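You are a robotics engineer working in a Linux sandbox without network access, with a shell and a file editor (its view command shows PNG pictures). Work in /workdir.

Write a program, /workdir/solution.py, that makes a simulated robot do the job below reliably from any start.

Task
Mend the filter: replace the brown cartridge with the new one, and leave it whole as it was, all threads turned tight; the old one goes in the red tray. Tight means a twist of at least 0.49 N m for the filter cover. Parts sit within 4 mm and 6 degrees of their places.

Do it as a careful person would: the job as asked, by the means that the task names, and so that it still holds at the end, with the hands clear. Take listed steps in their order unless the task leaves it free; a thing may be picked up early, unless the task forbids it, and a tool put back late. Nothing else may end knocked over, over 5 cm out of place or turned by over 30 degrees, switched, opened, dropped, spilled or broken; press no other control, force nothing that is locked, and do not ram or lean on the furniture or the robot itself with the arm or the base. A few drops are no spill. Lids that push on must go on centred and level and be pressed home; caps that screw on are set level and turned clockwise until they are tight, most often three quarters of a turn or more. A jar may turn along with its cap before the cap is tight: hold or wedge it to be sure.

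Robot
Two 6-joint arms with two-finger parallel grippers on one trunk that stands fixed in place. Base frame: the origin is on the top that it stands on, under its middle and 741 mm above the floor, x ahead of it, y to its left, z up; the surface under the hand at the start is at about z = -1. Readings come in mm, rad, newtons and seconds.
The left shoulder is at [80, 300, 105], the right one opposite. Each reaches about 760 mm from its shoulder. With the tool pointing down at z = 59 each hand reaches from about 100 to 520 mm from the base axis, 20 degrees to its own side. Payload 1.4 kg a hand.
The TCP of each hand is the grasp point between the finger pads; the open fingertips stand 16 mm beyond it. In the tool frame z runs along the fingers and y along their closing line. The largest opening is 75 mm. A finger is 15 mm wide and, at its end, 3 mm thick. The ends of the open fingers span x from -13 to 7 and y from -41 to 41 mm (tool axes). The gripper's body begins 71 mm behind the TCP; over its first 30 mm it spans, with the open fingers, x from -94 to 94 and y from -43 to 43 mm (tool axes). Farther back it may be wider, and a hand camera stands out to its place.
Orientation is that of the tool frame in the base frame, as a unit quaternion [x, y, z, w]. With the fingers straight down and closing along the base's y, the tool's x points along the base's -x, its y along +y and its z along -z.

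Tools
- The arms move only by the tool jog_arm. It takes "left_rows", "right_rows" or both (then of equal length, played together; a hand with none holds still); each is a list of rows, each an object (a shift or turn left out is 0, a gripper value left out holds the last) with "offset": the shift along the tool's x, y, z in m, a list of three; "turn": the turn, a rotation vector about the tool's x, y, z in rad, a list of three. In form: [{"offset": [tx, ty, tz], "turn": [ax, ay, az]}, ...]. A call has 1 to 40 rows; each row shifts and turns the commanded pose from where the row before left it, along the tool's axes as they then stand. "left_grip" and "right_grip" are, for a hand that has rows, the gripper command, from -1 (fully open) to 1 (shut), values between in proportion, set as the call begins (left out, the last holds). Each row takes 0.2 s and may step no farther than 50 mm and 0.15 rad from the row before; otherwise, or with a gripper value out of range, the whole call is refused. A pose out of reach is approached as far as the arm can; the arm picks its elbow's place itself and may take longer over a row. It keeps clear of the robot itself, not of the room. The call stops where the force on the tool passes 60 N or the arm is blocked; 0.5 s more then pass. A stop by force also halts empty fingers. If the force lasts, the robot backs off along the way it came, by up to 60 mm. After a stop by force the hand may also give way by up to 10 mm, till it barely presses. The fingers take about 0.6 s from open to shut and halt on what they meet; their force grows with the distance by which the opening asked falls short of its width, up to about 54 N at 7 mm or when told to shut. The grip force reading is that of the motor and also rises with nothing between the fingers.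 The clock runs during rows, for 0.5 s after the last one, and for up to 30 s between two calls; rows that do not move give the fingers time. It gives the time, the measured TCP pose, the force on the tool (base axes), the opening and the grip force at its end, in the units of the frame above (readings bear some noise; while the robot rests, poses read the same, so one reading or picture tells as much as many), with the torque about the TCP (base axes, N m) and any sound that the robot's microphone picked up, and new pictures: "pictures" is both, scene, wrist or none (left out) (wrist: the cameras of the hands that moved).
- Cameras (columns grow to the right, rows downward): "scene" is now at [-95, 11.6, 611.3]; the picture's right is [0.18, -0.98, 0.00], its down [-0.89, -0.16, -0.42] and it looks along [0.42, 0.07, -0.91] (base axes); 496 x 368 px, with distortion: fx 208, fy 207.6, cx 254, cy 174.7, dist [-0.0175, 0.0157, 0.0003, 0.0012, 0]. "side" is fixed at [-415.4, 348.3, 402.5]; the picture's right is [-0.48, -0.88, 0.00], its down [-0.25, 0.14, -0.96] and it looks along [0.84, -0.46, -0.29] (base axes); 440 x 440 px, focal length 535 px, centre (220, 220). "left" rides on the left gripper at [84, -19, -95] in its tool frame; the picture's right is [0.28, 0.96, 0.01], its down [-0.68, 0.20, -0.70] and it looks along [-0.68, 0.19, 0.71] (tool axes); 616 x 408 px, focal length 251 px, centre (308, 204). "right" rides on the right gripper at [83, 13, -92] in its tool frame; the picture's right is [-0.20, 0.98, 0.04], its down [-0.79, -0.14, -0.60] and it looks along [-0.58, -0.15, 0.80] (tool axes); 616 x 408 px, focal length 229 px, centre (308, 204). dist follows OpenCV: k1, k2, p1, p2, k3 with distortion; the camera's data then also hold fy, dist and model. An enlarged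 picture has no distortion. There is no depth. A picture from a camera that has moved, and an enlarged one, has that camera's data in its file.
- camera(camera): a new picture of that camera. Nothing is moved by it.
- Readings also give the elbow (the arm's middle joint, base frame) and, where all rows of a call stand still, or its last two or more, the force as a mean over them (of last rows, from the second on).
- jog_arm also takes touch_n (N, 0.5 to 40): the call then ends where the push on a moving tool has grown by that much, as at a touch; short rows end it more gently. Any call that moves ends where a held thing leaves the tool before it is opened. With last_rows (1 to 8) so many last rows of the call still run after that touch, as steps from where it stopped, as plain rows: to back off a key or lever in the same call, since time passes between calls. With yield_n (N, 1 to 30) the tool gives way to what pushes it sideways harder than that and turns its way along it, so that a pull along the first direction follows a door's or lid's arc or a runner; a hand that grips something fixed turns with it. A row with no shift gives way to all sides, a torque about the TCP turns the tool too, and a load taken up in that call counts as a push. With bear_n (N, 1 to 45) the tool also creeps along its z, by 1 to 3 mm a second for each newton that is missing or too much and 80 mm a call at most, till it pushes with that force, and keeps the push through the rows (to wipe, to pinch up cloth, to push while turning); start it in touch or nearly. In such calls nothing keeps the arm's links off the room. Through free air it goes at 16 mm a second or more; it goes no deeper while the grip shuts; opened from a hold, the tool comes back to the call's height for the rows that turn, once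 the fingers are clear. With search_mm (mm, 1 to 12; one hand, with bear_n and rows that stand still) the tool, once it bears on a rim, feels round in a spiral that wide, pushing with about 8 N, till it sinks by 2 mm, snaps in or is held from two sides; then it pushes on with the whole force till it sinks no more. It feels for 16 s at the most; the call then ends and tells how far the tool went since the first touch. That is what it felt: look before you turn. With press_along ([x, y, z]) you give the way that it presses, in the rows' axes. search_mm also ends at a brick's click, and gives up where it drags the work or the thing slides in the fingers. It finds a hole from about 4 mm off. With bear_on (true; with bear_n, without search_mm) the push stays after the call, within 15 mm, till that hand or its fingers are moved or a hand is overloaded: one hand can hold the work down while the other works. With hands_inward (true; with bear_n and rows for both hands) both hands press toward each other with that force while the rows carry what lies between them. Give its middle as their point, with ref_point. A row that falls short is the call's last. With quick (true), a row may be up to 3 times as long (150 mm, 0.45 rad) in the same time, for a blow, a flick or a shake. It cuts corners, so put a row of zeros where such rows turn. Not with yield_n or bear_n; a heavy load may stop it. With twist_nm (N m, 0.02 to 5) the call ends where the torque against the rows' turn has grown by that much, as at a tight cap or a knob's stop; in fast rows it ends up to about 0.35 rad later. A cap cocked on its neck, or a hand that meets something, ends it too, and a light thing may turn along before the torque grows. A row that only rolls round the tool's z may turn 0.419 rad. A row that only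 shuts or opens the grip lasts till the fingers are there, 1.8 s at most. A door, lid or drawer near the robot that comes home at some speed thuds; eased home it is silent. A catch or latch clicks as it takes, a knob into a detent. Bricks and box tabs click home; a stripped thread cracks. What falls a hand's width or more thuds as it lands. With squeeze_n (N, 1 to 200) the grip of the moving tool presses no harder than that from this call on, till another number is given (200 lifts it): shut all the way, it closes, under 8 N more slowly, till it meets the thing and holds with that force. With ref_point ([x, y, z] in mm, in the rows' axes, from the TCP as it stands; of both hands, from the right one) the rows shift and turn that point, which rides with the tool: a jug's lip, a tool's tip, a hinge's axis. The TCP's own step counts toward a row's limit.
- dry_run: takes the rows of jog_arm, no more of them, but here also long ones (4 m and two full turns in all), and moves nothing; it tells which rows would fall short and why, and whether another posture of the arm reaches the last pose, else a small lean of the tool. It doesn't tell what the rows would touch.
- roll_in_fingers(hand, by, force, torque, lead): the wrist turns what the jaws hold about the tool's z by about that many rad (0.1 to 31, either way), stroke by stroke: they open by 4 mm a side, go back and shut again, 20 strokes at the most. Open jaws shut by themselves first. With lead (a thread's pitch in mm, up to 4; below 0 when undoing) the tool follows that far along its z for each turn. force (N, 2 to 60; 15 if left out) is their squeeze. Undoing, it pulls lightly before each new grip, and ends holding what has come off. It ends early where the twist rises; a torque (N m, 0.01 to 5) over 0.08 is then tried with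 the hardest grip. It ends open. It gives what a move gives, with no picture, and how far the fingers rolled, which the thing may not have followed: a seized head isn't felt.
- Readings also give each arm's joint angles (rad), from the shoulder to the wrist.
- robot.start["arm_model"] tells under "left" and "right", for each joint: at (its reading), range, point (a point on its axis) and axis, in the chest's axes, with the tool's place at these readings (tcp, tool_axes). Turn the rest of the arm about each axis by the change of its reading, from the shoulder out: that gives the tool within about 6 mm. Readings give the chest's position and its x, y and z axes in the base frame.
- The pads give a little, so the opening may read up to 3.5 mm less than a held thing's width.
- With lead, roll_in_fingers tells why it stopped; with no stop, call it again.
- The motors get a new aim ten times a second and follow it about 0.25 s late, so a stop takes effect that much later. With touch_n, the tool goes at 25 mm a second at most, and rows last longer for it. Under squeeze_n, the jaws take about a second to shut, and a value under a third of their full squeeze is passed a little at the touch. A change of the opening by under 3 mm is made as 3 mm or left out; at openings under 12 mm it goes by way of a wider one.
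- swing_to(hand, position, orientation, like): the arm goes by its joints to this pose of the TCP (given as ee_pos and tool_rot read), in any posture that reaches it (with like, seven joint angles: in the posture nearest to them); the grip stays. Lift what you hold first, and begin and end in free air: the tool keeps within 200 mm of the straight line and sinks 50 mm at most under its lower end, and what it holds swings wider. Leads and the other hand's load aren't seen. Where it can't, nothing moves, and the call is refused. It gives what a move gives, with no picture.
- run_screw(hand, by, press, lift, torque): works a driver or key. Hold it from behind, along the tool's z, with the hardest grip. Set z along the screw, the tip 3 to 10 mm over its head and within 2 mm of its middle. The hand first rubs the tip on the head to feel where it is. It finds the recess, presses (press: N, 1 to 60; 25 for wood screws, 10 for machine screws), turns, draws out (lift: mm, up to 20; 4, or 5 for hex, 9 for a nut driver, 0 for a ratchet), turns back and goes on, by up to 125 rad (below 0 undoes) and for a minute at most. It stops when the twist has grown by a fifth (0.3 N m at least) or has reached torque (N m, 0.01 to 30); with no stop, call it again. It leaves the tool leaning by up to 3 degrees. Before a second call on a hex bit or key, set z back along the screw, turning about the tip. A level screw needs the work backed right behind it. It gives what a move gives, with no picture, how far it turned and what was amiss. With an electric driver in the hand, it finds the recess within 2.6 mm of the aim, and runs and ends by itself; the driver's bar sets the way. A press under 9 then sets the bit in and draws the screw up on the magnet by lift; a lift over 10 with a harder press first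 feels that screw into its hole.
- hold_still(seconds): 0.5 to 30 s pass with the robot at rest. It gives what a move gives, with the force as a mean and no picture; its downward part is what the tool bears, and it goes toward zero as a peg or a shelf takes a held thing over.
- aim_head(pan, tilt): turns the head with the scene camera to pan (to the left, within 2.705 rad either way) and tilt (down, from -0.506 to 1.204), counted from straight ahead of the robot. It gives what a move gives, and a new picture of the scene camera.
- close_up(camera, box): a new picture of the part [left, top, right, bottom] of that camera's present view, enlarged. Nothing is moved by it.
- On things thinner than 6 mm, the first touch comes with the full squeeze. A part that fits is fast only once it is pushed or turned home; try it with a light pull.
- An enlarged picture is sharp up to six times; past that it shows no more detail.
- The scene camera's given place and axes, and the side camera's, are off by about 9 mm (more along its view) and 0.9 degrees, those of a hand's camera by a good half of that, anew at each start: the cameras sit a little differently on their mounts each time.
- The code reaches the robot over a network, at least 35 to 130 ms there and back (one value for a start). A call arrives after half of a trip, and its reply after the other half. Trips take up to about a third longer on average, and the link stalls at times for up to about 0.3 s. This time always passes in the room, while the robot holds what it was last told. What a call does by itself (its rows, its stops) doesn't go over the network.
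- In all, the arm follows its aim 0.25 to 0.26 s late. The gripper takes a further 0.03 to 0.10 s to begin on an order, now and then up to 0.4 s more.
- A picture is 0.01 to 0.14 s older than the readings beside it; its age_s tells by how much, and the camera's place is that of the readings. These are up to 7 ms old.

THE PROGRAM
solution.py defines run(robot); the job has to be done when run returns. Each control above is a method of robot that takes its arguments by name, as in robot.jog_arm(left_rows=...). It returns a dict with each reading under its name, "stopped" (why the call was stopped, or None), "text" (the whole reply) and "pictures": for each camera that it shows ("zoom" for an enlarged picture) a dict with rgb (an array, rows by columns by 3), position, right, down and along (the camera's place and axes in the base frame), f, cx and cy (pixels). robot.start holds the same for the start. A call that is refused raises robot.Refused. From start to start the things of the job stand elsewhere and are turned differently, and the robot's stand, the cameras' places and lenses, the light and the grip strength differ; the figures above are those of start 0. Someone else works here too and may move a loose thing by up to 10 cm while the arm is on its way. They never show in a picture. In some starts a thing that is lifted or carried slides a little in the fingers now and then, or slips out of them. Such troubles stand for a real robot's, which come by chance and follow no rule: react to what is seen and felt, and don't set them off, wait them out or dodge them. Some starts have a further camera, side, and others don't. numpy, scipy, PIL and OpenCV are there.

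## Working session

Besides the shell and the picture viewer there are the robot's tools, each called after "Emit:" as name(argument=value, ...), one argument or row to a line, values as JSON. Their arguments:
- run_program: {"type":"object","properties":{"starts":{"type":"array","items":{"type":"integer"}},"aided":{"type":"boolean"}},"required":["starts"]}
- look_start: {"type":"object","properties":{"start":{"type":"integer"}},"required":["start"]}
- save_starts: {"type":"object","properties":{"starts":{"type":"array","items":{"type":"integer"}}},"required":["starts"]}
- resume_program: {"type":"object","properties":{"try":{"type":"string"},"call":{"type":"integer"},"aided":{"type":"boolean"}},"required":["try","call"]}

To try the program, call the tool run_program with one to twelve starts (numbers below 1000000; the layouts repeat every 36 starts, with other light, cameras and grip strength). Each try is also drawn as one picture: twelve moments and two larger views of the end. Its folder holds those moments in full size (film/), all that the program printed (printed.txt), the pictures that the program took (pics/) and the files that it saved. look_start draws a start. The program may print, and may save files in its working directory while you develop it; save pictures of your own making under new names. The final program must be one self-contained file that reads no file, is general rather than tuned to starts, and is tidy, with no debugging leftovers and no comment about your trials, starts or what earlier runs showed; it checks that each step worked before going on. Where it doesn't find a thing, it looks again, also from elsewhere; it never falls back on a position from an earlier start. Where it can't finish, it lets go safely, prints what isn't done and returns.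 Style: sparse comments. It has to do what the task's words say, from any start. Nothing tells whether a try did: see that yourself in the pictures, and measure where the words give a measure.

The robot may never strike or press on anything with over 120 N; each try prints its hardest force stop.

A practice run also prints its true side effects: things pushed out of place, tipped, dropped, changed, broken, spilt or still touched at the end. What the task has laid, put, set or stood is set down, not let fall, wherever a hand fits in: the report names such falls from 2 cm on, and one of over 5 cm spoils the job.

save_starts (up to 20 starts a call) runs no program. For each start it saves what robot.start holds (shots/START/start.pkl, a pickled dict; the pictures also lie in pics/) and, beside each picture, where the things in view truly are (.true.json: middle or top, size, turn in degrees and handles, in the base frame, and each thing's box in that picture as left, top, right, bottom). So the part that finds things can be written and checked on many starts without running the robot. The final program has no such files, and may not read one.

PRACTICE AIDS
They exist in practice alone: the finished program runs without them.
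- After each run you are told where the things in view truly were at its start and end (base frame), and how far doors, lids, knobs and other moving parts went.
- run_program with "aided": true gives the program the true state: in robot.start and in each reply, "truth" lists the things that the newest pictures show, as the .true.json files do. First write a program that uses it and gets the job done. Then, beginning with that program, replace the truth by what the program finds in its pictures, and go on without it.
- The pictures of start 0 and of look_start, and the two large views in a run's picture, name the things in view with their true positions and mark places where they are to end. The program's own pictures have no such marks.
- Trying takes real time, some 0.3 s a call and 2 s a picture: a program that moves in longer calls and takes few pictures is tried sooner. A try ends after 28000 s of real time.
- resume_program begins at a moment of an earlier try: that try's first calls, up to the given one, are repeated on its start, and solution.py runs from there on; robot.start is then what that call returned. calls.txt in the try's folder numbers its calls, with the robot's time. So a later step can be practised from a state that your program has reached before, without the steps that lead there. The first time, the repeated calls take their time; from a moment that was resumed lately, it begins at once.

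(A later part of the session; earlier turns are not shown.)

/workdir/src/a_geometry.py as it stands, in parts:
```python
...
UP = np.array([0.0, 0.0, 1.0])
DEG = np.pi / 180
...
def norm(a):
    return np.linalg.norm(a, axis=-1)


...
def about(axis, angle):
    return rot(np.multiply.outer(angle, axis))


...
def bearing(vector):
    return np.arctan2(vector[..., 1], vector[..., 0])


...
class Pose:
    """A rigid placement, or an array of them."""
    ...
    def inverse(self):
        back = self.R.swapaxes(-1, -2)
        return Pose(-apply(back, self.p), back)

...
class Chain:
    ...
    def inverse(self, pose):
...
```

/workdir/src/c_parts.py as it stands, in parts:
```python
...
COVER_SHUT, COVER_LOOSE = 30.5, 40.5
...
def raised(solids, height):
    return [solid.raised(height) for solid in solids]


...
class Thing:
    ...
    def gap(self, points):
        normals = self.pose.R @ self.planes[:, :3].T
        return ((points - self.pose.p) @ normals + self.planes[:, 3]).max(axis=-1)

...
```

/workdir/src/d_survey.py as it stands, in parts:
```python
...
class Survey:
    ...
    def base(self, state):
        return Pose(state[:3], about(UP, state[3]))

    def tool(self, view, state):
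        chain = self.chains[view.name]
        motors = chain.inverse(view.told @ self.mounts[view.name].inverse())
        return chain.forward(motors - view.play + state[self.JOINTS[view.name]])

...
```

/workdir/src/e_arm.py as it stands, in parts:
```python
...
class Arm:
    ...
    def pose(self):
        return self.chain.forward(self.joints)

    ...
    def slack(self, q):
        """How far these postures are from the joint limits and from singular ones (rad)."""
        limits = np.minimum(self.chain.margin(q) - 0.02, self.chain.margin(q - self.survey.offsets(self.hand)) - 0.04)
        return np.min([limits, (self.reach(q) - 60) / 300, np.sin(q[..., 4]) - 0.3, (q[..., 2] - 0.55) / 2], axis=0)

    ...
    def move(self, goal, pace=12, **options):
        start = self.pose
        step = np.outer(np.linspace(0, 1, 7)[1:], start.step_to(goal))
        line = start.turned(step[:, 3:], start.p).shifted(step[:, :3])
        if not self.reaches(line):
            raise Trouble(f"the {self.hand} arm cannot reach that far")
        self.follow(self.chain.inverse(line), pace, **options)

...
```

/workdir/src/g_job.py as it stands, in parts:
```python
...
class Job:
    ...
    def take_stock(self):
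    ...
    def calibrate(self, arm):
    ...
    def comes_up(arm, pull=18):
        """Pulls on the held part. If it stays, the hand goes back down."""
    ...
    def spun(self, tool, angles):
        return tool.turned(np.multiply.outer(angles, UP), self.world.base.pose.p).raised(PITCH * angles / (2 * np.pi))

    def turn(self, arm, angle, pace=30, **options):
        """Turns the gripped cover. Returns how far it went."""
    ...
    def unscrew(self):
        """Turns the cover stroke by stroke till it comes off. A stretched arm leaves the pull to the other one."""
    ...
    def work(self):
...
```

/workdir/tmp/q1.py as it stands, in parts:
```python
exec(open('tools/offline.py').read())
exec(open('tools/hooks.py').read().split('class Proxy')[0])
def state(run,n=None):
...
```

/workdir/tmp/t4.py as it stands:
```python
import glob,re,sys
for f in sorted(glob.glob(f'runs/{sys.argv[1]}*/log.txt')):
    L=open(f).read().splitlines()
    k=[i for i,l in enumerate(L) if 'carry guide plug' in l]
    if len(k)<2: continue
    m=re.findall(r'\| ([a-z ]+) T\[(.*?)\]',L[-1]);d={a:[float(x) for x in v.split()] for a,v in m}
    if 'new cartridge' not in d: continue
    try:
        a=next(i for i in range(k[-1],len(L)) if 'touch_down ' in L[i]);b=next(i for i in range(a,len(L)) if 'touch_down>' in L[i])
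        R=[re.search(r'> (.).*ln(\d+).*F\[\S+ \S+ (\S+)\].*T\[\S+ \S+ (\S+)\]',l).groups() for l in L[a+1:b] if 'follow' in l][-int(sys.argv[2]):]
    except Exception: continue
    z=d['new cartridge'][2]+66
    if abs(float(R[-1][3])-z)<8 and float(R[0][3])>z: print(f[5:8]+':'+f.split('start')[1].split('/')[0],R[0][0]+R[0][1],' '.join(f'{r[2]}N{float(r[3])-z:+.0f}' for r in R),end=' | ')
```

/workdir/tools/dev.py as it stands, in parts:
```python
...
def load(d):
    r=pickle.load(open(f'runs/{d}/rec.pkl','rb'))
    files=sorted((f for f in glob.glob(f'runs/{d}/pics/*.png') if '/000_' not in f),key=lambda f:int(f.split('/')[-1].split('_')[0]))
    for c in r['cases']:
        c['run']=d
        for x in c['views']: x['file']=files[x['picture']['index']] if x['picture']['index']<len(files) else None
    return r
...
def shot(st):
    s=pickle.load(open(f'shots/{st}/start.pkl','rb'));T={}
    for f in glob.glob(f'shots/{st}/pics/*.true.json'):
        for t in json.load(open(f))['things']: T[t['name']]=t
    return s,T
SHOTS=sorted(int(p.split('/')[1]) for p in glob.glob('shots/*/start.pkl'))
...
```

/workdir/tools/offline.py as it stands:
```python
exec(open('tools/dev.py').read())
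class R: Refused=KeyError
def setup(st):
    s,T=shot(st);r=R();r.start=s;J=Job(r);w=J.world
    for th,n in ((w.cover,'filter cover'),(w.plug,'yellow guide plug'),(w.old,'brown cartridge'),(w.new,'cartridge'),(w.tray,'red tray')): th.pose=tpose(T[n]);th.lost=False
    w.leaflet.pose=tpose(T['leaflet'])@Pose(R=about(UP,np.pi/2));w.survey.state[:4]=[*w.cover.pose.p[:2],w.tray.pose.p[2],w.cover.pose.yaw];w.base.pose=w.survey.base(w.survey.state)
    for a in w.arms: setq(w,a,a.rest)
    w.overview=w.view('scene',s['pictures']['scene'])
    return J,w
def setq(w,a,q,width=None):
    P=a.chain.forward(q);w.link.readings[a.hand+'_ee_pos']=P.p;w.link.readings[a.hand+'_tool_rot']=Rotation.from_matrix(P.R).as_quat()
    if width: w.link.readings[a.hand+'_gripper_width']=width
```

Emit:
run_program(
  starts=[193,195,196,197,198,199,216,217,218,219,220,221],
  aided=true,
)

```text
start 193: the program ran to its end; ended at 895 s after 555 calls; force stops 0; side effects: none; picture: runs/039_start193/film.png
truly, at the start (base frame, mm): cartridge middle [226.0, -68.0, 57.0], turned -49.0 degrees; yellow guide plug middle [322.0, -57.0, 143.0], turned -96.0 degrees; filter cover middle [322.0, -57.0, 106.0], turned -96.0 degrees; brown cartridge middle [322.0, -57.0, 77.0], turned -96.0 degrees; scrap top [244.0, 232.0, -1.0], turned -122.0 degrees; red tray middle [244.0, 232.0, 12.0], turned -122.0 degrees; leaflet middle [614.0, -85.0, 127.0], turned -100.0 degrees
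truly, at the end (base frame, mm): cartridge middle [323.0, -58.0, 77.0], turned -49.0 degrees; yellow guide plug middle [324.0, -57.0, 143.0], turned -90.0 degrees; filter cover middle [322.0, -57.0, 106.0], turned -43.0 degrees; brown cartridge middle [243.0, 229.0, 61.0], turned 15.0 degrees; scrap top [244.0, 232.0, -1.0], turned -122.0 degrees; red tray middle [244.0, 232.0, 12.0], turned -122.0 degrees; leaflet middle [614.0, -85.0, 127.0], turned -100.0 degrees
The filter is mended.

start 195: the program ran to its end; ended at 995 s after 559 calls; force stops 0; side effects: none; picture: runs/039_start195/film.png
truly, at the start (base frame, mm): cartridge middle [128.0, -215.0, 54.0], turned 88.0 degrees; yellow guide plug middle [318.0, -78.0, 140.0], turned -100.0 degrees; filter cover middle [318.0, -78.0, 102.0], turned -100.0 degrees; brown cartridge middle [318.0, -78.0, 74.0], turned -100.0 degrees; scrap top [233.0, 104.0, -5.0], turned -121.0 degrees; red tray middle [233.0, 104.0, 9.0], turned -121.0 degrees; leaflet middle [571.0, -43.0, 124.0], turned -92.0 degrees
truly, at the end (base frame, mm): cartridge middle [318.0, -79.0, 74.0], turned 148.0 degrees; yellow guide plug middle [317.0, -79.0, 140.0], turned -104.0 degrees; filter cover middle [318.0, -78.0, 102.0], turned -44.0 degrees; brown cartridge middle [231.0, 103.0, 58.0], turned -75.0 degrees; scrap top [233.0, 104.0, -5.0], turned -121.0 degrees; red tray middle [233.0, 104.0, 9.0], turned -121.0 degrees; leaflet middle [571.0, -43.0, 124.0], turned -92.0 degrees
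The filter is mended.

start 196: the program ran to its end; ended at 962 s after 557 calls; force stops 0; side effects: none; picture: runs/039_start196/film.png
truly, at the start (base frame, mm): cartridge middle [292.0, -188.0, 61.0], turned 144.0 degrees; yellow guide plug middle [302.0, -73.0, 147.0], turned -104.0 degrees; filter cover middle [302.0, -73.0, 110.0], turned -104.0 degrees; brown cartridge middle [302.0, -73.0, 81.0], turned -104.0 degrees; scrap top [267.0, 138.0, 3.0], turned -119.0 degrees; red tray middle [267.0, 138.0, 16.0], turned -119.0 degrees; leaflet middle [581.0, -50.0, 131.0], turned -106.0 degrees
truly, at the end (base frame, mm): cartridge middle [302.0, -75.0, 81.0], turned 144.0 degrees; yellow guide plug middle [301.0, -75.0, 147.0], turned -89.0 degrees; filter cover middle [302.0, -73.0, 110.0], turned -45.0 degrees; brown cartridge middle [271.0, 134.0, 65.0], turned -74.0 degrees; scrap top [267.0, 138.0, 3.0], turned -119.0 degrees; red tray middle [267.0, 138.0, 16.0], turned -119.0 degrees; leaflet middle [581.0, -50.0, 131.0], turned -106.0 degrees
The filter is mended.

start 197: the program ran to its end; ended at 902 s after 551 calls; force stops 0; side effects: none; picture: runs/039_start197/film.png
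truly, at the start (base frame, mm): cartridge middle [321.0, -106.0, 55.0], turned 44.0 degrees; yellow guide plug middle [370.0, 84.0, 141.0], turned -90.0 degrees; filter cover middle [370.0, 84.0, 104.0], turned -90.0 degrees; brown cartridge middle [370.0, 84.0, 75.0], turned -90.0 degrees; scrap top [331.0, 338.0, -3.0], turned -89.0 degrees; red tray middle [331.0, 338.0, 10.0], turned -89.0 degrees; leaflet middle [595.0, 165.0, 125.0], turned -91.0 degrees
truly, at the end (base frame, mm): cartridge middle [371.0, 84.0, 75.0], turned 59.0 degrees; yellow guide plug middle [372.0, 84.0, 141.0], turned -89.0 degrees; filter cover middle [370.0, 84.0, 104.0], turned -14.0 degrees; brown cartridge middle [334.0, 337.0, 59.0], turned -45.0 degrees; scrap top [331.0, 338.0, -3.0], turned -89.0 degrees; red tray middle [331.0, 338.0, 10.0], turned -89.0 degrees; leaflet middle [595.0, 165.0, 125.0], turned -91.0 degrees
The filter is mended.

start 198: the program ran to its end; ended at 975 s after 613 calls; force stops 0; side effects: none; picture: runs/039_start198/film.png
truly, at the start (base frame, mm): cartridge middle [250.0, -77.0, 62.0], turned -157.0 degrees; yellow guide plug middle [364.0, 59.0, 148.0], turned -95.0 degrees; filter cover middle [364.0, 59.0, 111.0], turned -95.0 degrees; brown cartridge middle [364.0, 59.0, 82.0], turned -95.0 degrees; scrap top [259.0, 297.0, 3.0], turned -56.0 degrees; red tray middle [259.0, 297.0, 17.0], turned -56.0 degrees; leaflet middle [638.0, 133.0, 132.0], turned -103.0 degrees
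truly, at the end (base frame, mm): cartridge middle [366.0, 60.0, 82.0], turned -158.0 degrees; yellow guide plug middle [366.0, 59.0, 148.0], turned -118.0 degrees; filter cover middle [364.0, 59.0, 111.0], turned -30.0 degrees; brown cartridge middle [264.0, 298.0, 66.0], turned -33.0 degrees; scrap top [259.0, 297.0, 3.0], turned -56.0 degrees; red tray middle [259.0, 297.0, 17.0], turned -56.0 degrees; leaflet middle [638.0, 133.0, 132.0], turned -103.0 degrees
The filter is mended.

start 199: the program ran to its end; ended at 933 s after 563 calls; force stops 0; side effects: none; picture: runs/039_start199/film.png
truly, at the start (base frame, mm): cartridge middle [147.0, -194.0, 58.0], turned 176.0 degrees; yellow guide plug middle [251.0, -56.0, 144.0], turned -124.0 degrees; filter cover middle [251.0, -56.0, 107.0], turned -124.0 degrees; brown cartridge middle [251.0, -56.0, 78.0], turned -124.0 degrees; scrap top [358.0, 212.0, -1.0], turned -170.0 degrees; red tray middle [358.0, 212.0, 13.0], turned -170.0 degrees; leaflet middle [522.0, -129.0, 128.0], turned -120.0 degrees
truly, at the end (base frame, mm): cartridge middle [252.0, -57.0, 78.0], turned -154.0 degrees; yellow guide plug middle [252.0, -57.0, 144.0], turned -149.0 degrees; filter cover middle [251.0, -56.0, 107.0], turned -46.0 degrees; brown cartridge middle [365.0, 208.0, 62.0], turned -76.0 degrees; scrap top [358.0, 212.0, -1.0], turned -170.0 degrees; red tray middle [358.0, 212.0, 13.0], turned -170.0 degrees; leaflet middle [522.0, -129.0, 128.0], turned -120.0 degrees
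The filter is mended.

start 216: the program ran to its end; ended at 928 s after 571 calls; force stops 0; side effects: none; picture: runs/039_start216/film.png
truly, at the start (base frame, mm): cartridge middle [471.0, -271.0, 61.0], turned -85.0 degrees; yellow guide plug middle [306.0, -27.0, 147.0], turned -58.0 degrees; filter cover middle [306.0, -27.0, 110.0], turned -58.0 degrees; brown cartridge middle [306.0, -27.0, 81.0], turned -58.0 degrees; scrap top [215.0, 205.0, 3.0], turned -73.0 degrees; red tray middle [215.0, 205.0, 16.0], turned -73.0 degrees; leaflet middle [542.0, -39.0, 132.0], turned -64.0 degrees
truly, at the end (base frame, mm): cartridge middle [307.0, -26.0, 81.0], turned -40.0 degrees; yellow guide plug middle [306.0, -27.0, 147.0], turned -60.0 degrees; filter cover middle [306.0, -27.0, 110.0], turned -46.0 degrees; brown cartridge middle [214.0, 209.0, 65.0], turned -1.0 degrees; scrap top [215.0, 205.0, 3.0], turned -73.0 degrees; red tray middle [215.0, 205.0, 16.0], turned -73.0 degrees; leaflet middle [542.0, -39.0, 132.0], turned -64.0 degrees
The filter is mended.

start 217: the program ran to its end; ended at 933 s after 542 calls; force stops 0; side effects: none; picture: runs/039_start217/film.png
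truly, at the start (base frame, mm): cartridge middle [175.0, -46.0, 60.0], turned -39.0 degrees; yellow guide plug middle [334.0, 109.0, 146.0], turned -88.0 degrees; filter cover middle [334.0, 109.0, 109.0], turned -88.0 degrees; brown cartridge middle [334.0, 109.0, 80.0], turned -88.0 degrees; scrap top [252.0, 315.0, 1.0], turned -109.0 degrees; red tray middle [252.0, 315.0, 15.0], turned -109.0 degrees; leaflet middle [628.0, 240.0, 130.0], turned -90.0 degrees
truly, at the end (base frame, mm): cartridge middle [333.0, 109.0, 80.0], turned -40.0 degrees; yellow guide plug middle [332.0, 108.0, 146.0], turned -89.0 degrees; filter cover middle [334.0, 109.0, 109.0], turned -30.0 degrees; brown cartridge middle [254.0, 316.0, 64.0], turned -30.0 degrees; scrap top [252.0, 315.0, 1.0], turned -109.0 degrees; red tray middle [252.0, 315.0, 15.0], turned -109.0 degrees; leaflet middle [628.0, 240.0, 130.0], turned -90.0 degrees
The filter is mended.

start 218: the program ran to its end; ended at 939 s after 566 calls; force stops 0; side effects: none; picture: runs/039_start218/film.png
truly, at the start (base frame, mm): cartridge middle [388.0, -232.0, 56.0], turned 45.0 degrees; yellow guide plug middle [353.0, 6.0, 142.0], turned -86.0 degrees; filter cover middle [353.0, 6.0, 105.0], turned -86.0 degrees; brown cartridge middle [353.0, 6.0, 76.0], turned -86.0 degrees; scrap top [397.0, 287.0, -3.0], turned -113.0 degrees; red tray middle [397.0, 287.0, 11.0], turned -113.0 degrees; leaflet middle [582.0, -39.0, 126.0], turned -90.0 degrees
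truly, at the end (base frame, mm): cartridge middle [354.0, 7.0, 76.0], turned 75.0 degrees; yellow guide plug middle [353.0, 6.0, 142.0], turned -89.0 degrees; filter cover middle [353.0, 6.0, 105.0], turned -30.0 degrees; brown cartridge middle [401.0, 286.0, 60.0], turned -30.0 degrees; scrap top [397.0, 287.0, -3.0], turned -113.0 degrees; red tray middle [397.0, 287.0, 11.0], turned -113.0 degrees; leaflet middle [582.0, -39.0, 126.0], turned -90.0 degrees
The filter is mended.

start 219: the program ran to its end; ended at 931 s after 563 calls; force stops 0; side effects: none; picture: runs/039_start219/film.png
truly, at the start (base frame, mm): cartridge middle [253.0, -282.0, 55.0], turned -140.0 degrees; yellow guide plug middle [285.0, -56.0, 141.0], turned -99.0 degrees; filter cover middle [285.0, -56.0, 104.0], turned -99.0 degrees; brown cartridge middle [285.0, -56.0, 75.0], turned -99.0 degrees; scrap top [287.0, 156.0, -3.0], turned -66.0 degrees; red tray middle [287.0, 156.0, 10.0], turned -66.0 degrees; leaflet middle [498.0, -104.0, 125.0], turned -103.0 degrees
truly, at the end (base frame, mm): cartridge middle [286.0, -55.0, 75.0], turned -65.0 degrees; yellow guide plug middle [285.0, -54.0, 141.0], turned -75.0 degrees; filter cover middle [285.0, -56.0, 104.0], turned -45.0 degrees; brown cartridge middle [290.0, 160.0, 59.0], turned -90.0 degrees; scrap top [288.0, 158.0, -3.0], turned -66.0 degrees; red tray middle [288.0, 158.0, 10.0], turned -66.0 degrees; leaflet middle [498.0, -104.0, 125.0], turned -103.0 degrees
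The filter is mended.

start 220: the program ran to its end; ended at 904 s after 550 calls; force stops 0; side effects: none; picture: runs/039_start220/film.png
truly, at the start (base frame, mm): cartridge middle [312.0, -192.0, 58.0], turned 48.0 degrees; yellow guide plug middle [348.0, -48.0, 144.0], turned -98.0 degrees; filter cover middle [348.0, -48.0, 107.0], turned -98.0 degrees; brown cartridge middle [348.0, -48.0, 78.0], turned -98.0 degrees; scrap top [199.0, 157.0, 0.0], turned -115.0 degrees; leaflet middle [552.0, -110.0, 128.0], turned -91.0 degrees; red tray middle [199.0, 157.0, 13.0], turned -115.0 degrees
truly, at the end (base frame, mm): cartridge middle [347.0, -48.0, 78.0], turned 78.0 degrees; yellow guide plug middle [347.0, -49.0, 144.0], turned -90.0 degrees; filter cover middle [348.0, -48.0, 107.0], turned -30.0 degrees; brown cartridge middle [201.0, 162.0, 62.0], turned -59.0 degrees; scrap top [199.0, 157.0, 0.0], turned -115.0 degrees; red tray middle [199.0, 157.0, 13.0], turned -115.0 degrees; leaflet middle [552.0, -110.0, 128.0], turned -91.0 degrees
The filter is mended.

start 221: the program ran to its end; ended at 940 s after 555 calls; force stops 0; side effects: none; picture: runs/039_start221/film.png
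truly, at the start (base frame, mm): cartridge middle [233.0, -190.0, 58.0], turned -19.0 degrees; yellow guide plug middle [284.0, -46.0, 144.0], turned -93.0 degrees; filter cover middle [284.0, -46.0, 107.0], turned -93.0 degrees; brown cartridge middle [284.0, -46.0, 78.0], turned -93.0 degrees; scrap top [258.0, 225.0, -1.0], turned -85.0 degrees; red tray middle [258.0, 225.0, 13.0], turned -85.0 degrees; leaflet middle [509.0, -119.0, 128.0], turned -79.0 degrees
truly, at the end (base frame, mm): cartridge middle [285.0, -47.0, 78.0], turned -5.0 degrees; yellow guide plug middle [284.0, -48.0, 144.0], turned -91.0 degrees; filter cover middle [284.0, -46.0, 107.0], turned -50.0 degrees; brown cartridge middle [267.0, 222.0, 62.0], turned -16.0 degrees; scrap top [258.0, 225.0, -1.0], turned -85.0 degrees; red tray middle [258.0, 225.0, 13.0], turned -85.0 degrees; leaflet middle [509.0, -119.0, 128.0], turned -79.0 degrees
The filter is mended.
```

```bash
cd /workdir && python3 tmp/t4.py 039 5; echo; cat > tmp/t2.py <<'E'
import pickle,glob,sys,numpy as np
for d in sorted(glob.glob(f'runs/{sys.argv[1]}_start*')):
    r=pickle.load(open(d+'/rec.pkl','rb'));C=r['calls']
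    k=[i for i,c in enumerate(C) if c[1].get('twist_nm')==0.6]
    if len(k)<6: continue
    h=lambda c:'left' if 'left_rows' in c[1] else 'right'
    i=k[-1];H=h(C[i]);j=next(j for j in range(i,len(C)) if H+'_grip' in C[j][1])
    after=[(c[2][H+'_torque'][2],c[2][H+'_gripper_width']) for c in C[i:j] if c[0]=='jog_arm']
    und=[c for c in C if c[1].get('twist_nm') in (1.2,3.0)]
    print(d[5:].replace('_start',':'),H[0],(C[i][2]['stopped'] or '-')[15:17],[a for a,b in after],'w',max(b for a,b in after),'false',sum(bool(C[j][2]['stopped']) for j in k if j<i),'undo stops',sum(bool(c[2]['stopped']) for c in und))
E
python3 tmp/t2.py 039; for f in runs/039*/log.txt; do n=$(grep -n "carry guide plug" $f | tail -1 | cut -d: -f1); tail -n +$n $f | grep -B2 -m1 "touch_down>" | head -1 | sed -E 's/ +/ /g' | cut -c10-150; done; grep "MOVED" runs/039*/log.txt | grep -v "filter cover" | cut -c1-150 | head
```

```text
039:193 r36 5N+2 9N+0 13N+0 21N+0 -1N+0 | 039:195 l36 5N+3 12N+1 14N+1 23N+0 -3N+0 | 039:196 r36 6N+4 12N+1 14N+0 20N+0 -2N+0 | 039:198 r36 6N+4 12N+1 13N+0 24N+0 2N+0 | 039:199 r37 5N+3 12N+0 17N+0 20N+0 -2N+0 | 039:216 r36 6N+4 13N+1 16N+0 22N+0 -1N+0 | 039:217 r36 5N+3 8N+0 18N+0 24N+0 3N+0 | 039:218 r36 5N+4 14N+2 14N+0 25N+0 0N+0 | 039:219 r27 6N+4 12N+2 15N+0 24N+0 1N+0 | 039:220 r36 5N+4 13N+2 13N+0 22N+0 0N+0 | 039:221 r36 3N+3 13N+0 14N+0 24N+0 -2N+0 | 
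039:193 l 15 [0.09, 0.72, 1.06, 1.3, 0.43] w 16.0 false 0 undo stops 0
039:195 l 14 [0.0, 0.58, 0.85, 0.82, 0.83, 0.85, 0.89, 1.3, 0.53] w 15.7 false 0 undo stops 0
039:196 l 15 [0.18, 0.73, 1.02, 1.4, 0.53] w 15.8 false 0 undo stops 0
039:197 l 11 [0.38, 0.95, 1.24, 0.57] w 15.8 false 0 undo stops 0
039:198 l 14 [0.21, 0.69, 0.95, 1.14, 1.41, 0.58] w 16.5 false 0 undo stops 0
039:199 r 18 [0.57, 0.85, 1.96, 0.85] w 59.5 false 0 undo stops 0
039:216 l 14 [-0.13, 0.57, 0.84, 0.88, 0.98, 0.99, 0.98, 0.99, 1.0, 1.01, 1.42, 0.42] w 15.6 false 0 undo stops 0
039:217 l 15 [0.11, 0.84, 1.38, 0.61] w 16.0 false 0 undo stops 0
039:218 l 13 [0.12, 0.82, 1.21, 0.5] w 15.8 false 0 undo stops 0
039:219 l 16 [0.05, 0.63, 1.06, 1.27, 0.62] w 16.0 false 0 undo stops 0
039:220 l 13 [0.12, 0.96, 1.15, 1.36, 0.62] w 16.1 false 0 undo stops 0
039:221 l 16 [0.15, 0.75, 1.16, 1.36, 0.52] w 15.8 false 0 undo stops 0
follow> r[316 -67 153] az47 ln33 e[-6.7 -2.5 -13.8]2.8 F[-2 2 21] Tz-0.07 w17 B[317 -65 134] T[324 -57 143] y-90 t0 
follow> l[308 -74 149] az-60 ln33 e[-2.9 4.5 -15.8]2.8 F[0 -3 23] Tz0.05 w16 B[310 -77 131] T[317 -79 140] y-104 t0 
follow> r[298 -81 156] az46 ln33 e[-3.8 -3.5 -13.0]2.9 F[0 3 20] Tz0.07 w16 B[300 -79 137] T[302 -74 147] y-89 t0 
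follow> r[374 71 143] az45 ln33 e[-4.6 -4.3 -15.6]2.7 F[1 3 27] Tz0.14 w16 B[376 73 124] T[372 84 141] y-89 t0 
follow> r[370 41 151] az45 ln33 e[-6.0 -3.5 -17.1]3.1 F[1 0 24] Tz-0.01 w16 B[373 44 132] T[365 59 148] y-119 t0 
follow> r[245 -65 155] az46 ln34 e[-6.2 -4.4 -12.3]2.8 F[-1 2 20] Tz-0.01 w16 B[247 -64 136] T[252 -58 144] y-149 t0 
follow> r[305 -35 156] az45 ln33 e[-4.4 -3.6 -13.6]2.8 F[-0 1 22] Tz0.12 w16 B[308 -33 137] T[306 -27 147] y-60 t0 
follow> r[326 95 150] az62 ln32 e[-5.6 -3.9 -18.4]3.8 F[1 3 24] Tz0.03 w17 B[327 98 132] T[332 108 146] y-89 t0 
follow> r[356 -4 147] az45 ln33 e[-3.2 -3.3 -15.0]2.6 F[-1 2 25] Tz0.03 w16 B[359 -0 128] T[353 6 142] y-89 t0 
follow> r[275 -63 154] az46 ln24 e[-4.0 -3.5 -11.4]2.8 F[1 3 24] Tz-0.04 w17 B[276 -63 135] T[285 -54 141] y-75 t0 
follow> r[344 -54 151] az45 ln33 e[-4.6 -4.0 -14.6]2.9 F[-0 -2 22] Tz0.09 w16 B[346 -52 132] T[348 -48 144] y-90 t0 
follow> r[282 -49 154] az44 ln33 e[-3.1 -5.0 -12.4]2.8 F[1 2 24] Tz0.03 w17 B[285 -47 134] T[284 -48 144] y-91 t0 
runs/039_start195/log.txt: 225  467     !! MOVED brown cartridge [318 -77 74] -> [311 -82 77] tilt 9
runs/039_start195/log.txt: 226  469     !! MOVED brown cartridge [311 -82 77] -> [319 -78 74] tilt 0
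runs/039_start216/log.txt: 227  423     !! MOVED brown cartridge [306 -26 81] -> [310 -31 84] tilt 7
runs/039_start216/log.txt: 228  425     !! MOVED brown cartridge [310 -31 84] -> [306 -26 81] tilt 0
runs/039_start220/log.txt: 224  419     !! MOVED brown cartridge [348 -48 78] -> [352 -54 81] tilt 8
runs/039_start220/log.txt: 225  421     !! MOVED brown cartridge [352 -54 81] -> [348 -49 78] tilt 0
runs/039_start221/log.txt: 280  501    !! MOVED brown cartridge [265 225 63] -> [268 222 62] tilt 0
```

```bash
cd /workdir && for f in runs/039_start{217,198}/log.txt runs/035_start192/log.txt; do n=$(grep -n "carry guide plug" $f | tail -1 | cut -d: -f1); tail -n +$n $f | grep -B5 -A2 -m1 "touch_down>" | sed -E 's/ +/ /g' | cut -c10-150; echo; done; cat src/b_vision.py
```

```text
follow> r[332 99 169] az60 ln36 e[-0.3 0.7 6.3]0.5 F[4 6 5] Tz-0.01 w17 B[334 103 150] T[334 110 149] y-89 t1 
follow> r[329 96 162] az60 ln35 e[-2.9 -3.0 -6.5]1.1 F[-1 1 8] Tz-0.03 w17 B[331 100 144] T[332 108 146] y-89 t1 
follow> r[329 97 158] az61 ln34 e[-3.0 -2.1 -10.4]2.1 F[-4 -4 18] Tz0.01 w17 B[330 100 140] T[333 110 146] y-89 t1 
follow> r[326 95 150] az62 ln32 e[-5.6 -3.9 -18.4]3.8 F[1 3 24] Tz0.03 w17 B[327 98 132] T[332 108 146] y-89 t0 
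follow> r[330 97 165] az60 ln35 e[-1.9 -2.3 -3.6]1.5 F[3 4 3] Tz0.02 w17 B[332 100 147] T[332 108 146] y-89 t0 
touch_down> True 
fingers> r 27 -> 26.9 force 0.0 at[329.2 97.2 164.7] 
follow> r[329 97 169] az60 ln35 e[0.0 0.1 0.9]0.0 F[-5 -6 -4] Tz-0.03 w27 

follow> r[376 45 168] az44 ln36 e[0.2 0.8 6.9]0.9 F[5 4 6] Tz0.07 w16 B[380 48 149] T[366 60 152] y-118 t1 
follow> r[374 44 162] az44 ln35 e[-2.1 -1.3 -5.2]0.8 F[4 3 12] Tz0.15 w16 B[378 46 144] T[365 59 149] y-119 t1 
follow> r[372 42 159] az44 ln34 e[-4.4 -3.0 -8.6]1.8 F[-1 -2 13] Tz-0.01 w16 B[375 44 140] T[365 59 148] y-119 t0 
follow> r[370 41 151] az45 ln33 e[-6.0 -3.5 -17.1]3.1 F[1 0 24] Tz-0.01 w16 B[373 44 132] T[365 59 148] y-119 t0 
follow> r[375 43 163] az44 ln35 e[-1.7 -1.5 -4.6]0.8 F[2 3 2] Tz-0.06 w16 B[378 46 144] T[365 59 148] y-119 t0 
touch_down> True 
fingers> r 26 -> 26.3 force 0.1 at[373.6 44.4 162.8] 
follow> r[374 44 164] az45 ln34 e[0.0 0.0 -2.2]0.5 F[-4 -6 -5] Tz-0.04 w26 

touch_down right
follow> r[329 -42 164] az45 ln36 e[1.2 0.4 5.8]0.8 F[3 4 4] Tz-0.09 w17 B[332 -38 145] T[326 -34 148] y-106 t1 
follow> r[327 -43 160] az45 ln36 e[-1.5 -1.5 -4.7]0.4 F[2 3 12] Tz-0.05 w17 B[331 -40 141] T[326 -35 145] y-106 t1 
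follow> r[326 -46 152] az44 ln34 e[-2.9 -4.0 -12.4]2.4 F[-1 1 18] Tz-0.04 w17 B[329 -43 133] T[325 -35 144] y-106 t0 
follow> r[327 -44 160] az45 ln35 e[-2.3 -2.0 -4.1]0.7 F[-1 -2 -3] Tz0.05 w17 B[330 -40 141] T[324 -36 144] y-106 t0 
touch_down> True 
fingers> r 27 -> 26.9 force 0.2 at[327.2 -44.0 160.4] 
follow> r[327 -44 163] az44 ln35 e[-0.5 -0.5 -0.3]0.1 F[-2 -1 -3] Tz-0.01 w27 

# ---------------------------------------------------------------- matching solids to pictures

def squash(x):
    return 0.5 + 0.5 * np.tanh(x)


def camera_pose(picture):
    return Pose(picture["position"], rot(rotvec(np.column_stack([picture[k] for k in ("right", "down", "along")]))))


class View:
    """An undistorted picture, its camera, and how well each pixel matches each paint."""

    def __init__(self, name, picture, grey=None):
        rgb = np.asarray(picture["rgb"])
        self.name, self.size = name, np.array(rgb.shape[1::-1])
        self.pose = self.told = camera_pose(picture)
        self.f, self.centre = float(picture["f"]), np.array([picture["cx"], picture["cy"]], float) - 0.5
        if picture.get("dist") is not None:
            ideal = np.array([[self.f, 0, self.centre[0]], [0, self.f, self.centre[1]], [0, 0, 1]])
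            real = ideal.copy()
            real[1, 1] = picture.get("fy", self.f)
            maps = cv2.initUndistortRectifyMap(real, np.array(picture["dist"], float), None, ideal, rgb.shape[1::-1], cv2.CV_32FC1)
            rgb = cv2.remap(rgb, *maps, cv2.INTER_LINEAR, borderMode=cv2.BORDER_REPLICATE)
        self.rgb = cv2.GaussianBlur(rgb.astype(np.float32), (0, 0), 0.7) + 4
        self.robot_depth = np.full(rgb.shape[:2], 5000, np.float32)
        self.fingers, self.play = [], np.zeros(6)
        self.grey = self.table_colour() if grey is None else grey
        self.maps = self.classify()

    def table_colour(self):
        uv = self.project(grid(range(20, 480, 8), range(-480, 480, 8), [0]))
        colours = self.sample(self.rgb, uv[self.inside(uv)])
        tint = colours.max(axis=1) / colours.min(axis=1)
        colours = colours[tint <= max(1.45, np.percentile(tint, 25))]
        return np.median(colours / colours.mean(axis=1, keepdims=True), axis=0) * np.median(colours)

    def classify(self):
        r, g, b = np.log(self.rgb / self.grey).transpose(2, 0, 1)
        light = np.log(self.rgb.mean(axis=2) / self.grey.mean())
        tint = squash((np.hypot(r - g, g - b) - 0.22) / 0.07)
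        hue, glare = np.arctan2(r - g, g - b), squash((self.rgb[..., 0] - 235) / 15)
        return {
            "light": light,
            "tint": tint,
            "blue": squash((b - r - 0.32) / 0.2),
            "yellow": squash((g - b - 0.2 + 0.15 * glare) / 0.1) * squash((0.36 + 0.5 * glare - np.abs(hue - 0.3)) / 0.12),
            "brown": squash((r - g - 0.14) / 0.08) * squash((0.56 - (r - g)) / 0.12) * squash((0.42 - np.abs(hue - 0.95)) / 0.15),
            "red": squash((r - g - 0.22) / 0.12) * squash((hue - 0.8) / 0.2),
            "white": (light - 0.6 * tint) / 0.25,
            "dark": (-light - 0.4 * tint) / 0.5,
        }

    def project(self, points):
        local = (points - self.pose.p) @ self.pose.R
        return self.centre + self.f * local[..., :2] / np.maximum(local[..., 2:], 1.0)

    def depth(self, points):
        return np.maximum((points - self.pose.p) @ self.pose.axis, 1.0)

    def scale(self, points):
        return self.f / self.depth(points)

    def inside(self, uv, border=3):
        return np.all((uv >= border) & (uv <= self.size - 1 - border), axis=-1)

    def shows(self, points):
        uv = self.project(points)
        return self.inside(uv) & (self.depth(points) < self.sample(self.robot_depth, uv))

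    @staticmethod
    def sample(image, uv):
        if uv.size == 0:
            return np.zeros(uv.shape[:-1] + image.shape[2:], np.float32)
        places = uv.reshape(-1, uv.shape[-2], 2).astype(np.float32)
        return cv2.remap(image, places, None, cv2.INTER_LINEAR, borderMode=cv2.BORDER_REPLICATE).reshape(uv.shape[:-1] + image.shape[2:])

    def mask(self, balls):
        depth = self.depth(balls[:, :3])
        for k in np.argsort(-depth)[:np.sum(depth > 60)]:
            centre = np.round(self.project(balls[k, :3])).astype(int).tolist()
            cv2.circle(self.robot_depth, centre, int(self.f * balls[k, 3] / depth[k]) + 1, depth[k], -1)


class Lathe:
    """A solid of revolution. The profile (r, z) runs out along the bottom, up, and in along the top.

    bore: the corners that show as the rim of a dark hole.
    """

    def __init__(self, profile, paint, bore=()):
        self.profile, self.paint, self.bore = np.array(profile, float), paint, bore
        self.step = np.roll(self.profile, -1, axis=0) - self.profile
        self.normal = unit(self.step[:, ::-1] * [1, -1])

    def raised(self, height):
        return Lathe(self.profile + [0, height], self.paint, self.bore)

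    def contour(self, eye, gap):
        """Yields points, tangents and outward directions of the outline seen from eye."""
        def spin(rz, phi):
            return np.stack(np.broadcast_arrays(rz[..., 0] * np.cos(phi), rz[..., 0] * np.sin(phi), rz[..., 1]), axis=-1)

        radial = np.array([1.0, 0.0])
        for k, (corner, step, normal) in enumerate(zip(self.profile, self.step, self.normal)):
            before = self.normal[k - 1]
            if corner[0] > 0 and before @ step < 0:
                phi = np.linspace(0, 2 * np.pi, int(2 * np.pi * corner[0] / gap) + 4, endpoint=False)
                points, out = spin(corner, phi), spin(before + normal, phi)
                facing = [dot(spin(n, phi), eye - points) > 0 for n in (before, normal)]
                keep = facing[0] != facing[1]
                if k in self.bore:
                    keep, out = facing[int(abs(normal[1]) > abs(before[1]))], spin(-radial, phi)
                yield points[keep], spin(radial, phi + np.pi / 2)[keep], out[keep]
            if normal[0] > 0.05:
                cos = (corner[0] - normal[1] * (eye[2] - corner[1]) / normal[0]) / (norm(eye[:2]) + 1e-9)
                if abs(cos) < 1:
                    n = int(norm(step) / gap) + 1
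                    along = corner + np.outer((np.arange(n) + 0.5) / n, step)
                    for side in (-1, 1):
                        phi = np.full(n, bearing(eye) + side * np.arccos(cos))
                        yield spin(along, phi), spin(unit(step), phi), spin(normal, phi)

    def hits(self, points, rays, near, far):
        """Which rays meet the solid at a distance between near and far."""
        (nr, nz), level = self.normal.T, dot(self.normal, self.profile)
        pz, dz = level - nz * points[:, 2:], -nz * rays[:, 2:]
        pp, pd, dd = (dot(a[:, :2], b[:, :2])[:, None] for a, b in ((points, points), (points, rays), (rays, rays)))
        a, b, c = nr ** 2 * dd - dz ** 2, nr ** 2 * pd - pz * dz, nr ** 2 * pp - pz ** 2
        a = np.where(np.abs(a) < 1e-12, 1e-12, a)
        square = np.where(np.abs(nr) < 1e-6, 0, b * b - a * c)
        met = np.zeros(len(points), bool)
        for sign in (-1, 1):
            t = (-b + sign * np.sqrt(np.maximum(square, 0))) / a
            radius = np.sqrt(np.maximum(pp + 2 * t * pd + t * t * dd, 0))
            rz = np.stack([radius, points[:, 2:] + t * rays[:, 2:]], axis=-1) - self.profile
            share = dot(rz, self.step) / dot(self.step, self.step)
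            on = (square >= 0) & (share >= 0) & (share <= 1) & (np.abs(dot(rz, self.normal)) < 0.01)
            met |= np.any(on & (t > near) & (t < np.reshape(far, (-1, 1))), axis=1)
        return met


class Hull:
    """A convex solid, grown by a rounding radius."""

    def __init__(self, corners, paint, radius=0.0):
        self.corners, self.paint, self.radius = np.array(corners, float), paint, radius
        hull = ConvexHull(self.corners)
        self.planes = hull.equations
        self.edges = np.array([(*np.delete(face, i), k, other) for k, face in enumerate(hull.simplices)
                               for i, other in enumerate(hull.neighbors[k]) if k < other])

    def raised(self, height):
        return Hull(self.corners + height * UP, self.paint, self.radius)

    def contour(self, eye, gap):
        facing = self.planes @ np.r_[eye, 1] > self.radius
        i, j, face, other = self.edges[facing[self.edges[:, 2]] != facing[self.edges[:, 3]]].T
        step = self.corners[j] - self.corners[i]
        out = unit(np.cross(step, eye - self.corners[i]))
        out *= np.sign(dot(out, self.planes[face, :3] + self.planes[other, :3]))[:, None]
        for corner, step, out in zip(self.corners[i], step, out):
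            n = int(norm(step) / gap) + 1
            points = corner + np.outer((np.arange(n) + 0.5) / n, step) + self.radius * out
            yield points, np.tile(unit(step), (n, 1)), np.tile(out, (n, 1))

    def hits(self, points, rays, near, far):
        rate = rays @ self.planes[:, :3].T
        rate = np.where(np.abs(rate) < 1e-9, 1e-9, rate)
        t = (0.55 * self.radius - points @ self.planes[:, :3].T - self.planes[:, 3]) / rate
        enter, leave = np.where(rate < 0, t, -np.inf).max(axis=1), np.where(rate > 0, t, np.inf).min(axis=1)
        return np.maximum(enter, near) < np.minimum(leave, far)


class Outline:
    """The outline of some solids at a pose in one view, less what they and other solids hide."""

    def __init__(self, view, solids, pose, others=(), gap=2.0):
        eye = pose.inverse()(view.pose.p)
        pieces = [(*piece, np.full(len(piece[0]), solid.paint)) for solid in solids for piece in solid.contour(eye, gap)]
        points, tangent, out, paint = map(np.concatenate, zip(*pieces))
        points, tangent, out = pose(points), tangent @ pose.R.T, out @ pose.R.T
        sight, far = unit(view.pose.p - points), norm(view.pose.p - points)
        seen, plain = paint != "none", np.zeros(len(points), bool)
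        for group, at in [(solids, pose), *others, *((group, view.pose @ at) for group, at in view.fingers)]:
            local, rays = at.inverse()(points + 0.05 * out), sight @ at.R
            for solid in group:
                seen &= ~solid.hits(local, rays, 0.7, far)
                alike = seen & (paint == solid.paint)
                plain[alike] |= solid.hits(local[alike], -rays[alike], 0.7, 400)
        seen &= ~(plain & (paint == "dark"))
        uv = view.project(points)
        normal = unit(view.project(points + 0.1 * tangent) - uv)[:, ::-1] * [1, -1]
        normal *= np.sign(dot(normal, view.project(points + 0.1 * out) - uv))[:, None]
        self.view, self.points, self.uv, self.normal = view, points[seen], uv[seen], normal[seen]
        self.paint, self.plain = paint[seen], plain[seen]

    def contrast(self, uv, reach):
        """How much the picture on both sides of these spots looks like this outline (up to 1)."""
        maps, score = self.view.maps, np.zeros(uv.shape[:-1], np.float32)
        for paint in np.unique(self.paint):
            k = self.paint == paint
            sides = uv[..., k, :] - reach * self.normal[k], uv[..., k, :] + reach * self.normal[k]
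            inner, outer = (View.sample(maps[paint], side) for side in sides)
            if paint == "dark":
                score[..., k] = np.tanh(inner - outer)
            elif paint == "white":
                step = np.tanh(inner - outer)
                score[..., k] = np.maximum(step, -0.5 * step) * squash(inner + 2.5)
            else:
                shade = np.subtract(*(View.sample(maps["light"], side) for side in sides))
                shade = 0.6 * np.minimum(inner, outer) * np.tanh(np.abs(shade) / 0.2)
                score[..., k] = inner - outer + shade * np.where(self.plain[k], 1, 0.4)
        return score

    def scores(self, shifts, reach_mm):
        if len(self.points) < 10:
            return np.zeros(len(shifts))
        view, points = self.view, self.points + shifts[:, None]
        shown = view.shows(points)
        score = self.contrast(view.project(points), max(1.2, reach_mm * view.scale(self.points.mean(axis=0))))
        return (score * shown).sum(axis=1) / np.maximum(shown.sum(axis=1), 0.75 * len(self.points))

    def best_shift(self, span):
        best, scale = np.zeros(3), span + 1
        for step in (7.0, 3.0):
            shifts = best + grid(*(np.arange(-(s // step), s // step + 1) * step for s in span))
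            score = self.scores(shifts, 0.6 * step) - 0.04 * norm(shifts / scale) ** 2
            best, span = shifts[score.argmax()], np.minimum(span, 1.3 * step)
        return best

    def edges(self, reach):
        """The distance along each normal to the best edge within reach pixels, and its strength."""
        d = np.arange(-np.ceil(reach) - 0.5, np.ceil(reach) + 1, 0.5)
        line = self.uv + d[:, None, None] * self.normal
        side = self.normal[:, ::-1] * [1, -1]
        inner, outer = (sum(View.sample(self.view.rgb, line + a * self.normal + s * side) for s in (-1, 0, 1)) for a in (-0.7, 0.7))
        slope, match = norm(outer - inner), self.contrast(line[1:-1], 2)
        low, mid, high = slope[:-2], slope[1:-1], slope[2:]
        worth = (mid > low) * (mid >= high) * match * np.sqrt(mid) * np.exp(-0.7 * (d[1:-1, None] / reach) ** 2)
        best = worth.argmax(axis=0), np.arange(len(self.points))
        low, mid, high = low[best], mid[best], high[best]
        offset = d[1:-1][best[0]] + 0.25 * np.clip((high - low) / (2 * mid - low - high + 1e-6), -1, 1)
        return offset, np.clip(match[best], 0, 1) * (worth[best] > 0)

    def measure(self, centre, reach_mm, leniency):
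        """For each point in sight: how it moves with the pose, the way to its edge, its weight, and whether it is on the edge."""
        view, points = self.view, self.points
        reach = np.clip(reach_mm * view.scale(centre), 2, 20)
        offset, strength = self.edges(reach)
        slope = np.stack([dot(view.project(points + 0.1 * e) - self.uv, self.normal) / 0.1 for e in np.eye(3)], axis=1)
        noise = max(0.6, leniency * reach)
        weight = np.minimum(strength / 0.5, 1) / (1 + (offset / noise) ** 2) ** 2 / 2.4 ** 2
        rows = np.hstack([slope, np.cross(points - centre, slope)]), offset, weight, (strength > 0.12) & (np.abs(offset) < 2 * noise)
        shown = view.shows(points)
        return [row[shown] for row in rows]


class Fit:
    """The pose near a guess at which solids match the edges in a view.

    doubt: the standard deviations of the guess: level shift, height, tilt and turn, the last two about the pivot.
    quality is the share of the visible outline that lies on fitting edges, length is that part in mm.
    """

    def __init__(self, view, solids, guess, doubt, pivot, others=()):
        level, height, tilt, turn = np.maximum(doubt, 1e-4)
        spread = np.diag(np.square([level, level, height, tilt, tilt, turn]))
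        spread[3:, 3:] += turn ** 2 * np.outer(guess.axis, guess.axis)
        prior = np.linalg.inv(spread)
        span = np.minimum(3 * np.array([level, level, height]), 63)
        start = guess.shifted(Outline(view, solids, guess, others, 5.0).best_shift(span))

        def refined(first_leniency):
            pose = start
            for reach_mm, leniency in ((6, first_leniency), (3.6, 0.25), (2.2, 0.25), (1.3, 0.25)):
                for _ in range(7):
                    centre = pose(pivot)
                    slopes, offset, weight, agreed = Outline(view, solids, pose, others).measure(centre, reach_mm, leniency)
                    information = (slopes.T * weight) @ slopes
                    step = np.linalg.solve(information + prior, slopes.T @ (weight * offset) - prior @ guess.step_to(pose, pivot))
                    pose = pose.turned(step[3:], centre).shifted(step[:3])
                    if norm(step[:3]) + 60 * norm(step[3:]) < 0.08 * reach_mm:
                        break
            return agreed.sum() / max(len(agreed), 30), 2.0 * agreed.sum(), pose, information

        best = refined(0.25)
        if 0.35 < best[0] < 0.8:
            best = max(best, refined(0.5), key=lambda result: result[0])
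        self.quality, self.length, self.pose, self.information = best


def best_spin(view, solids, pose):
    spun = pose @ spins(180, 7.5)
    return max(spun, key=lambda one: Outline(view, solids, one, gap=3.0).scores(np.zeros((1, 3)), 2.5)[0])


def candidates(view, solids, rests):
    """Yields the rests, shifted over the table, that match well: best first, and well apart."""
    shifts = grid(np.arange(-37.5, 40, 5), np.arange(-37.5, 40, 5), [0])
    found = []
    for rest in rests:
        for block in grid([120, 360, 600], range(-360, 361, 240), [0]):
            outline = Outline(view, solids, rest.shifted(block), gap=7.0)
            for tile in grid([-80, 0, 80], [-80, 0, 80], [0]):
                found.append((outline.scores(tile + shifts[::3], 8).max(), rest.shifted(block + tile)))
    tiles, found = sorted(found, key=lambda entry: -entry[0])[:60], []
    for _, pose in tiles:
        scores = Outline(view, solids, pose, gap=6.0).scores(shifts, 4)
        found.append((scores.max(), pose.shifted(shifts[scores.argmax()])))
    given = []
    for score, pose in sorted(found, key=lambda entry: -entry[0]):
        if score > 0.1 and all(norm(pose.p - other.p) > 25 for other in given):
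            given.append(pose)
            yield pose
```

```bash
cd /workdir && cat > tools/fuzz.py <<'E'
# planning-only run of the whole job on mixed layouts with an ideal robot: fuzz.py seed count
exec(open('tools/offline.py').read())
import io,types
TS=[shot(s)[1] for s in SHOTS]
def layout(seed):
    rng=np.random.default_rng(seed);J,w=setup(int(rng.choice(SHOTS)))
    while True:
        f=np.array([rng.uniform(240,400),rng.uniform(-180,150),w.table]);turn=about(UP,rng.uniform(-10,10)*DEG)
        w.survey.state[:4]=[*f,rng.uniform(-125,-55)*DEG];w.base.pose=w.survey.base(w.survey.state)
        w.cover.pose=w.base.pose.raised(COVER_SHUT);w.old.pose=w.base.pose.raised(20);w.plug.pose=w.base.pose.raised(135)
        for th,n in ((w.new,'cartridge'),(w.tray,'red tray'),(w.leaflet,'leaflet')):
            T=TS[rng.integers(len(TS))];d=np.subtract(T[n]['centre'],T['filter cover']['centre'])*[1,1,0]
            th.pose=Pose(f+turn@d,turn@about(UP,T[n]['yaw']*DEG+(np.pi/2 if n=='leaflet' else 0)));th.lost=False
        L=[w.base,w.new,w.tray,w.leaflet,w.things[-1]];w.base.lost=False
        if min(a.gap(b.pose(b.corners)).min() for a in L for b in L if a is not b)>5 and min(norm((t.pose(t.corners)-a.foot)[:,:2]).min() for t in L for a in w.arms)>68: return J,w
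def ideal(J,w):
    S=types.SimpleNamespace(turn=0,gap=99,strokes=0)
    for k in ('light','tint'): w.overview.maps[k]*=0
    for a in w.arms:
        def follow(way,pace,free=True,a=a,**k):
            q=np.atleast_2d(way)[-1];setq(w,a,q)
            if a.load: a.load.pose=a.pose@a.grip
        def fingers(width,squeeze=200,a=a): a.shut=width==0;w.link.readings[a.hand+'_gripper_width']=min(width,75) or S.width
        a.follow=follow;a.fingers=fingers;a.jog=a.relax=a.resync=lambda *x,**k:None
    grasp=J.grasp;turn=J.turn
    def g(arm,part,hold,width): S.width=width-1;S.strokes+=1;grasp(arm,part,hold,width)
    def t(arm,angle,*a,**k): r=turn(arm,max(angle,-S.turn-1e-3),*a,**k);S.turn+=r;return r
    def up(arm,pull=18):
        if arm.load is w.cover:
            if S.turn<899*DEG: return False
            S.turn=900*DEG
        return Job.comes_up(arm,pull)
    J.grasp=g;J.turn=t;J.comes_up=up;J.snug=lambda a:True
    J.sight=J.check_grip=J.check_collar=w.register_fingers=w.photo=w.turn_head=lambda *a:None
    w.register=w.register_whole=J.locate=lambda *a:True
    w.match=lambda th,v,guess,*a:types.SimpleNamespace(pose=guess)
    J.touch_down=lambda arm,tool,place:(arm.move(tool),True)[1]
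    def stock():
        for a in w.arms: J.calibrate(a)
        J.surveyed=True
    J.take_stock=stock
    return S
if len(sys.argv)>2:
  for seed in range(int(sys.argv[1]),int(sys.argv[1])+int(sys.argv[2])):
    J,w=layout(seed);where=[t.pose.p[:2].round().tolist() for t in (w.base,w.new,w.tray,w.leaflet)];S=ideal(J,w);o=io.StringIO()
    with contextlib.redirect_stdout(o): J.work()
    L=o.getvalue().splitlines()
    print(seed,'ok' if 'mended' in L[-1] else 'FAIL',S.strokes,len(L)-1,*([where,sorted(set(l[8:] for l in L[:-1]))] if len(L)>1 else []),flush=True)
E
export OMP_NUM_THREADS=1 OPENBLAS_NUM_THREADS=1; (timeout 550 python3 tools/fuzz.py 0 50 > tmp/f0.txt 2>&1 & timeout 550 python3 tools/fuzz.py 100 50 > tmp/f1.txt 2>&1; wait); cat tmp/f0.txt tmp/f1.txt | wc -l; cat tmp/f0.txt tmp/f1.txt | awk '$4!="0"' | cut -c1-260
```

```text
100
49 ok 74 2 [[364.0, 149.0], [329.0, 4.0], [324.0, 402.0], [658.0, 281.0]] ['the cover does not come off.']
```

```bash
cd /workdir && cat > tmp/f2.py <<'E'
import sys;seed=int(sys.argv.pop())
exec(open('tools/fuzz.py').read())
J,w=layout(seed);S=ideal(J,w);J.take_stock()
bs=J.best_stroke
def b(sense):
    r=bs(sense);arm=r[0];tool=w.cover.pose@r[1];angles=np.linspace(0,r[3],13)[1:]
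    print(round(S.turn/DEG),arm.hand,'lean',round(180-tool.tilt/DEG),'w',r[2],'az',round(bearing(tool.axis)/DEG),round(r[3]/DEG),'slack',arm.slack(arm.chain.inverse(J.spun(tool,angles).raised(142))).max().round(2));return r
J.best_stroke=b
try:J.unscrew()
except Trouble as e: print(e)
E
python3 tmp/f2.py 49 | head -16
```

```text
0 right lean 55 w 16.0 az 63 37 slack -1.94
37 left lean 55 w 16.0 az -81 95 slack 0.45
132 right lean 55 w 16.0 az 15 79 slack -1.94
211 right lean 55 w 16.0 az 93 9 slack -1.94
220 left lean 50 w 16.0 az -77 92 slack 0.37
312 right lean 55 w 16.0 az 15 79 slack -1.94
391 right lean 55 w 16.0 az 93 6 slack -1.94
391 right lean 55 w 16.0 az 93 6 slack -1.94
391 right lean 55 w 16.0 az 93 6 slack -1.94
391 right lean 55 w 16.0 az 93 6 slack -1.94
391 right lean 55 w 16.0 az 93 6 slack -1.94
391 right lean 55 w 16.0 az 93 6 slack -1.94
391 right lean 55 w 16.0 az 93 6 slack -1.94
391 right lean 55 w 16.0 az 93 6 slack -1.94
391 right lean 55 w 16.0 az 93 6 slack -1.94
391 right lean 55 w 16.0 az 93 6 slack -1.94
```

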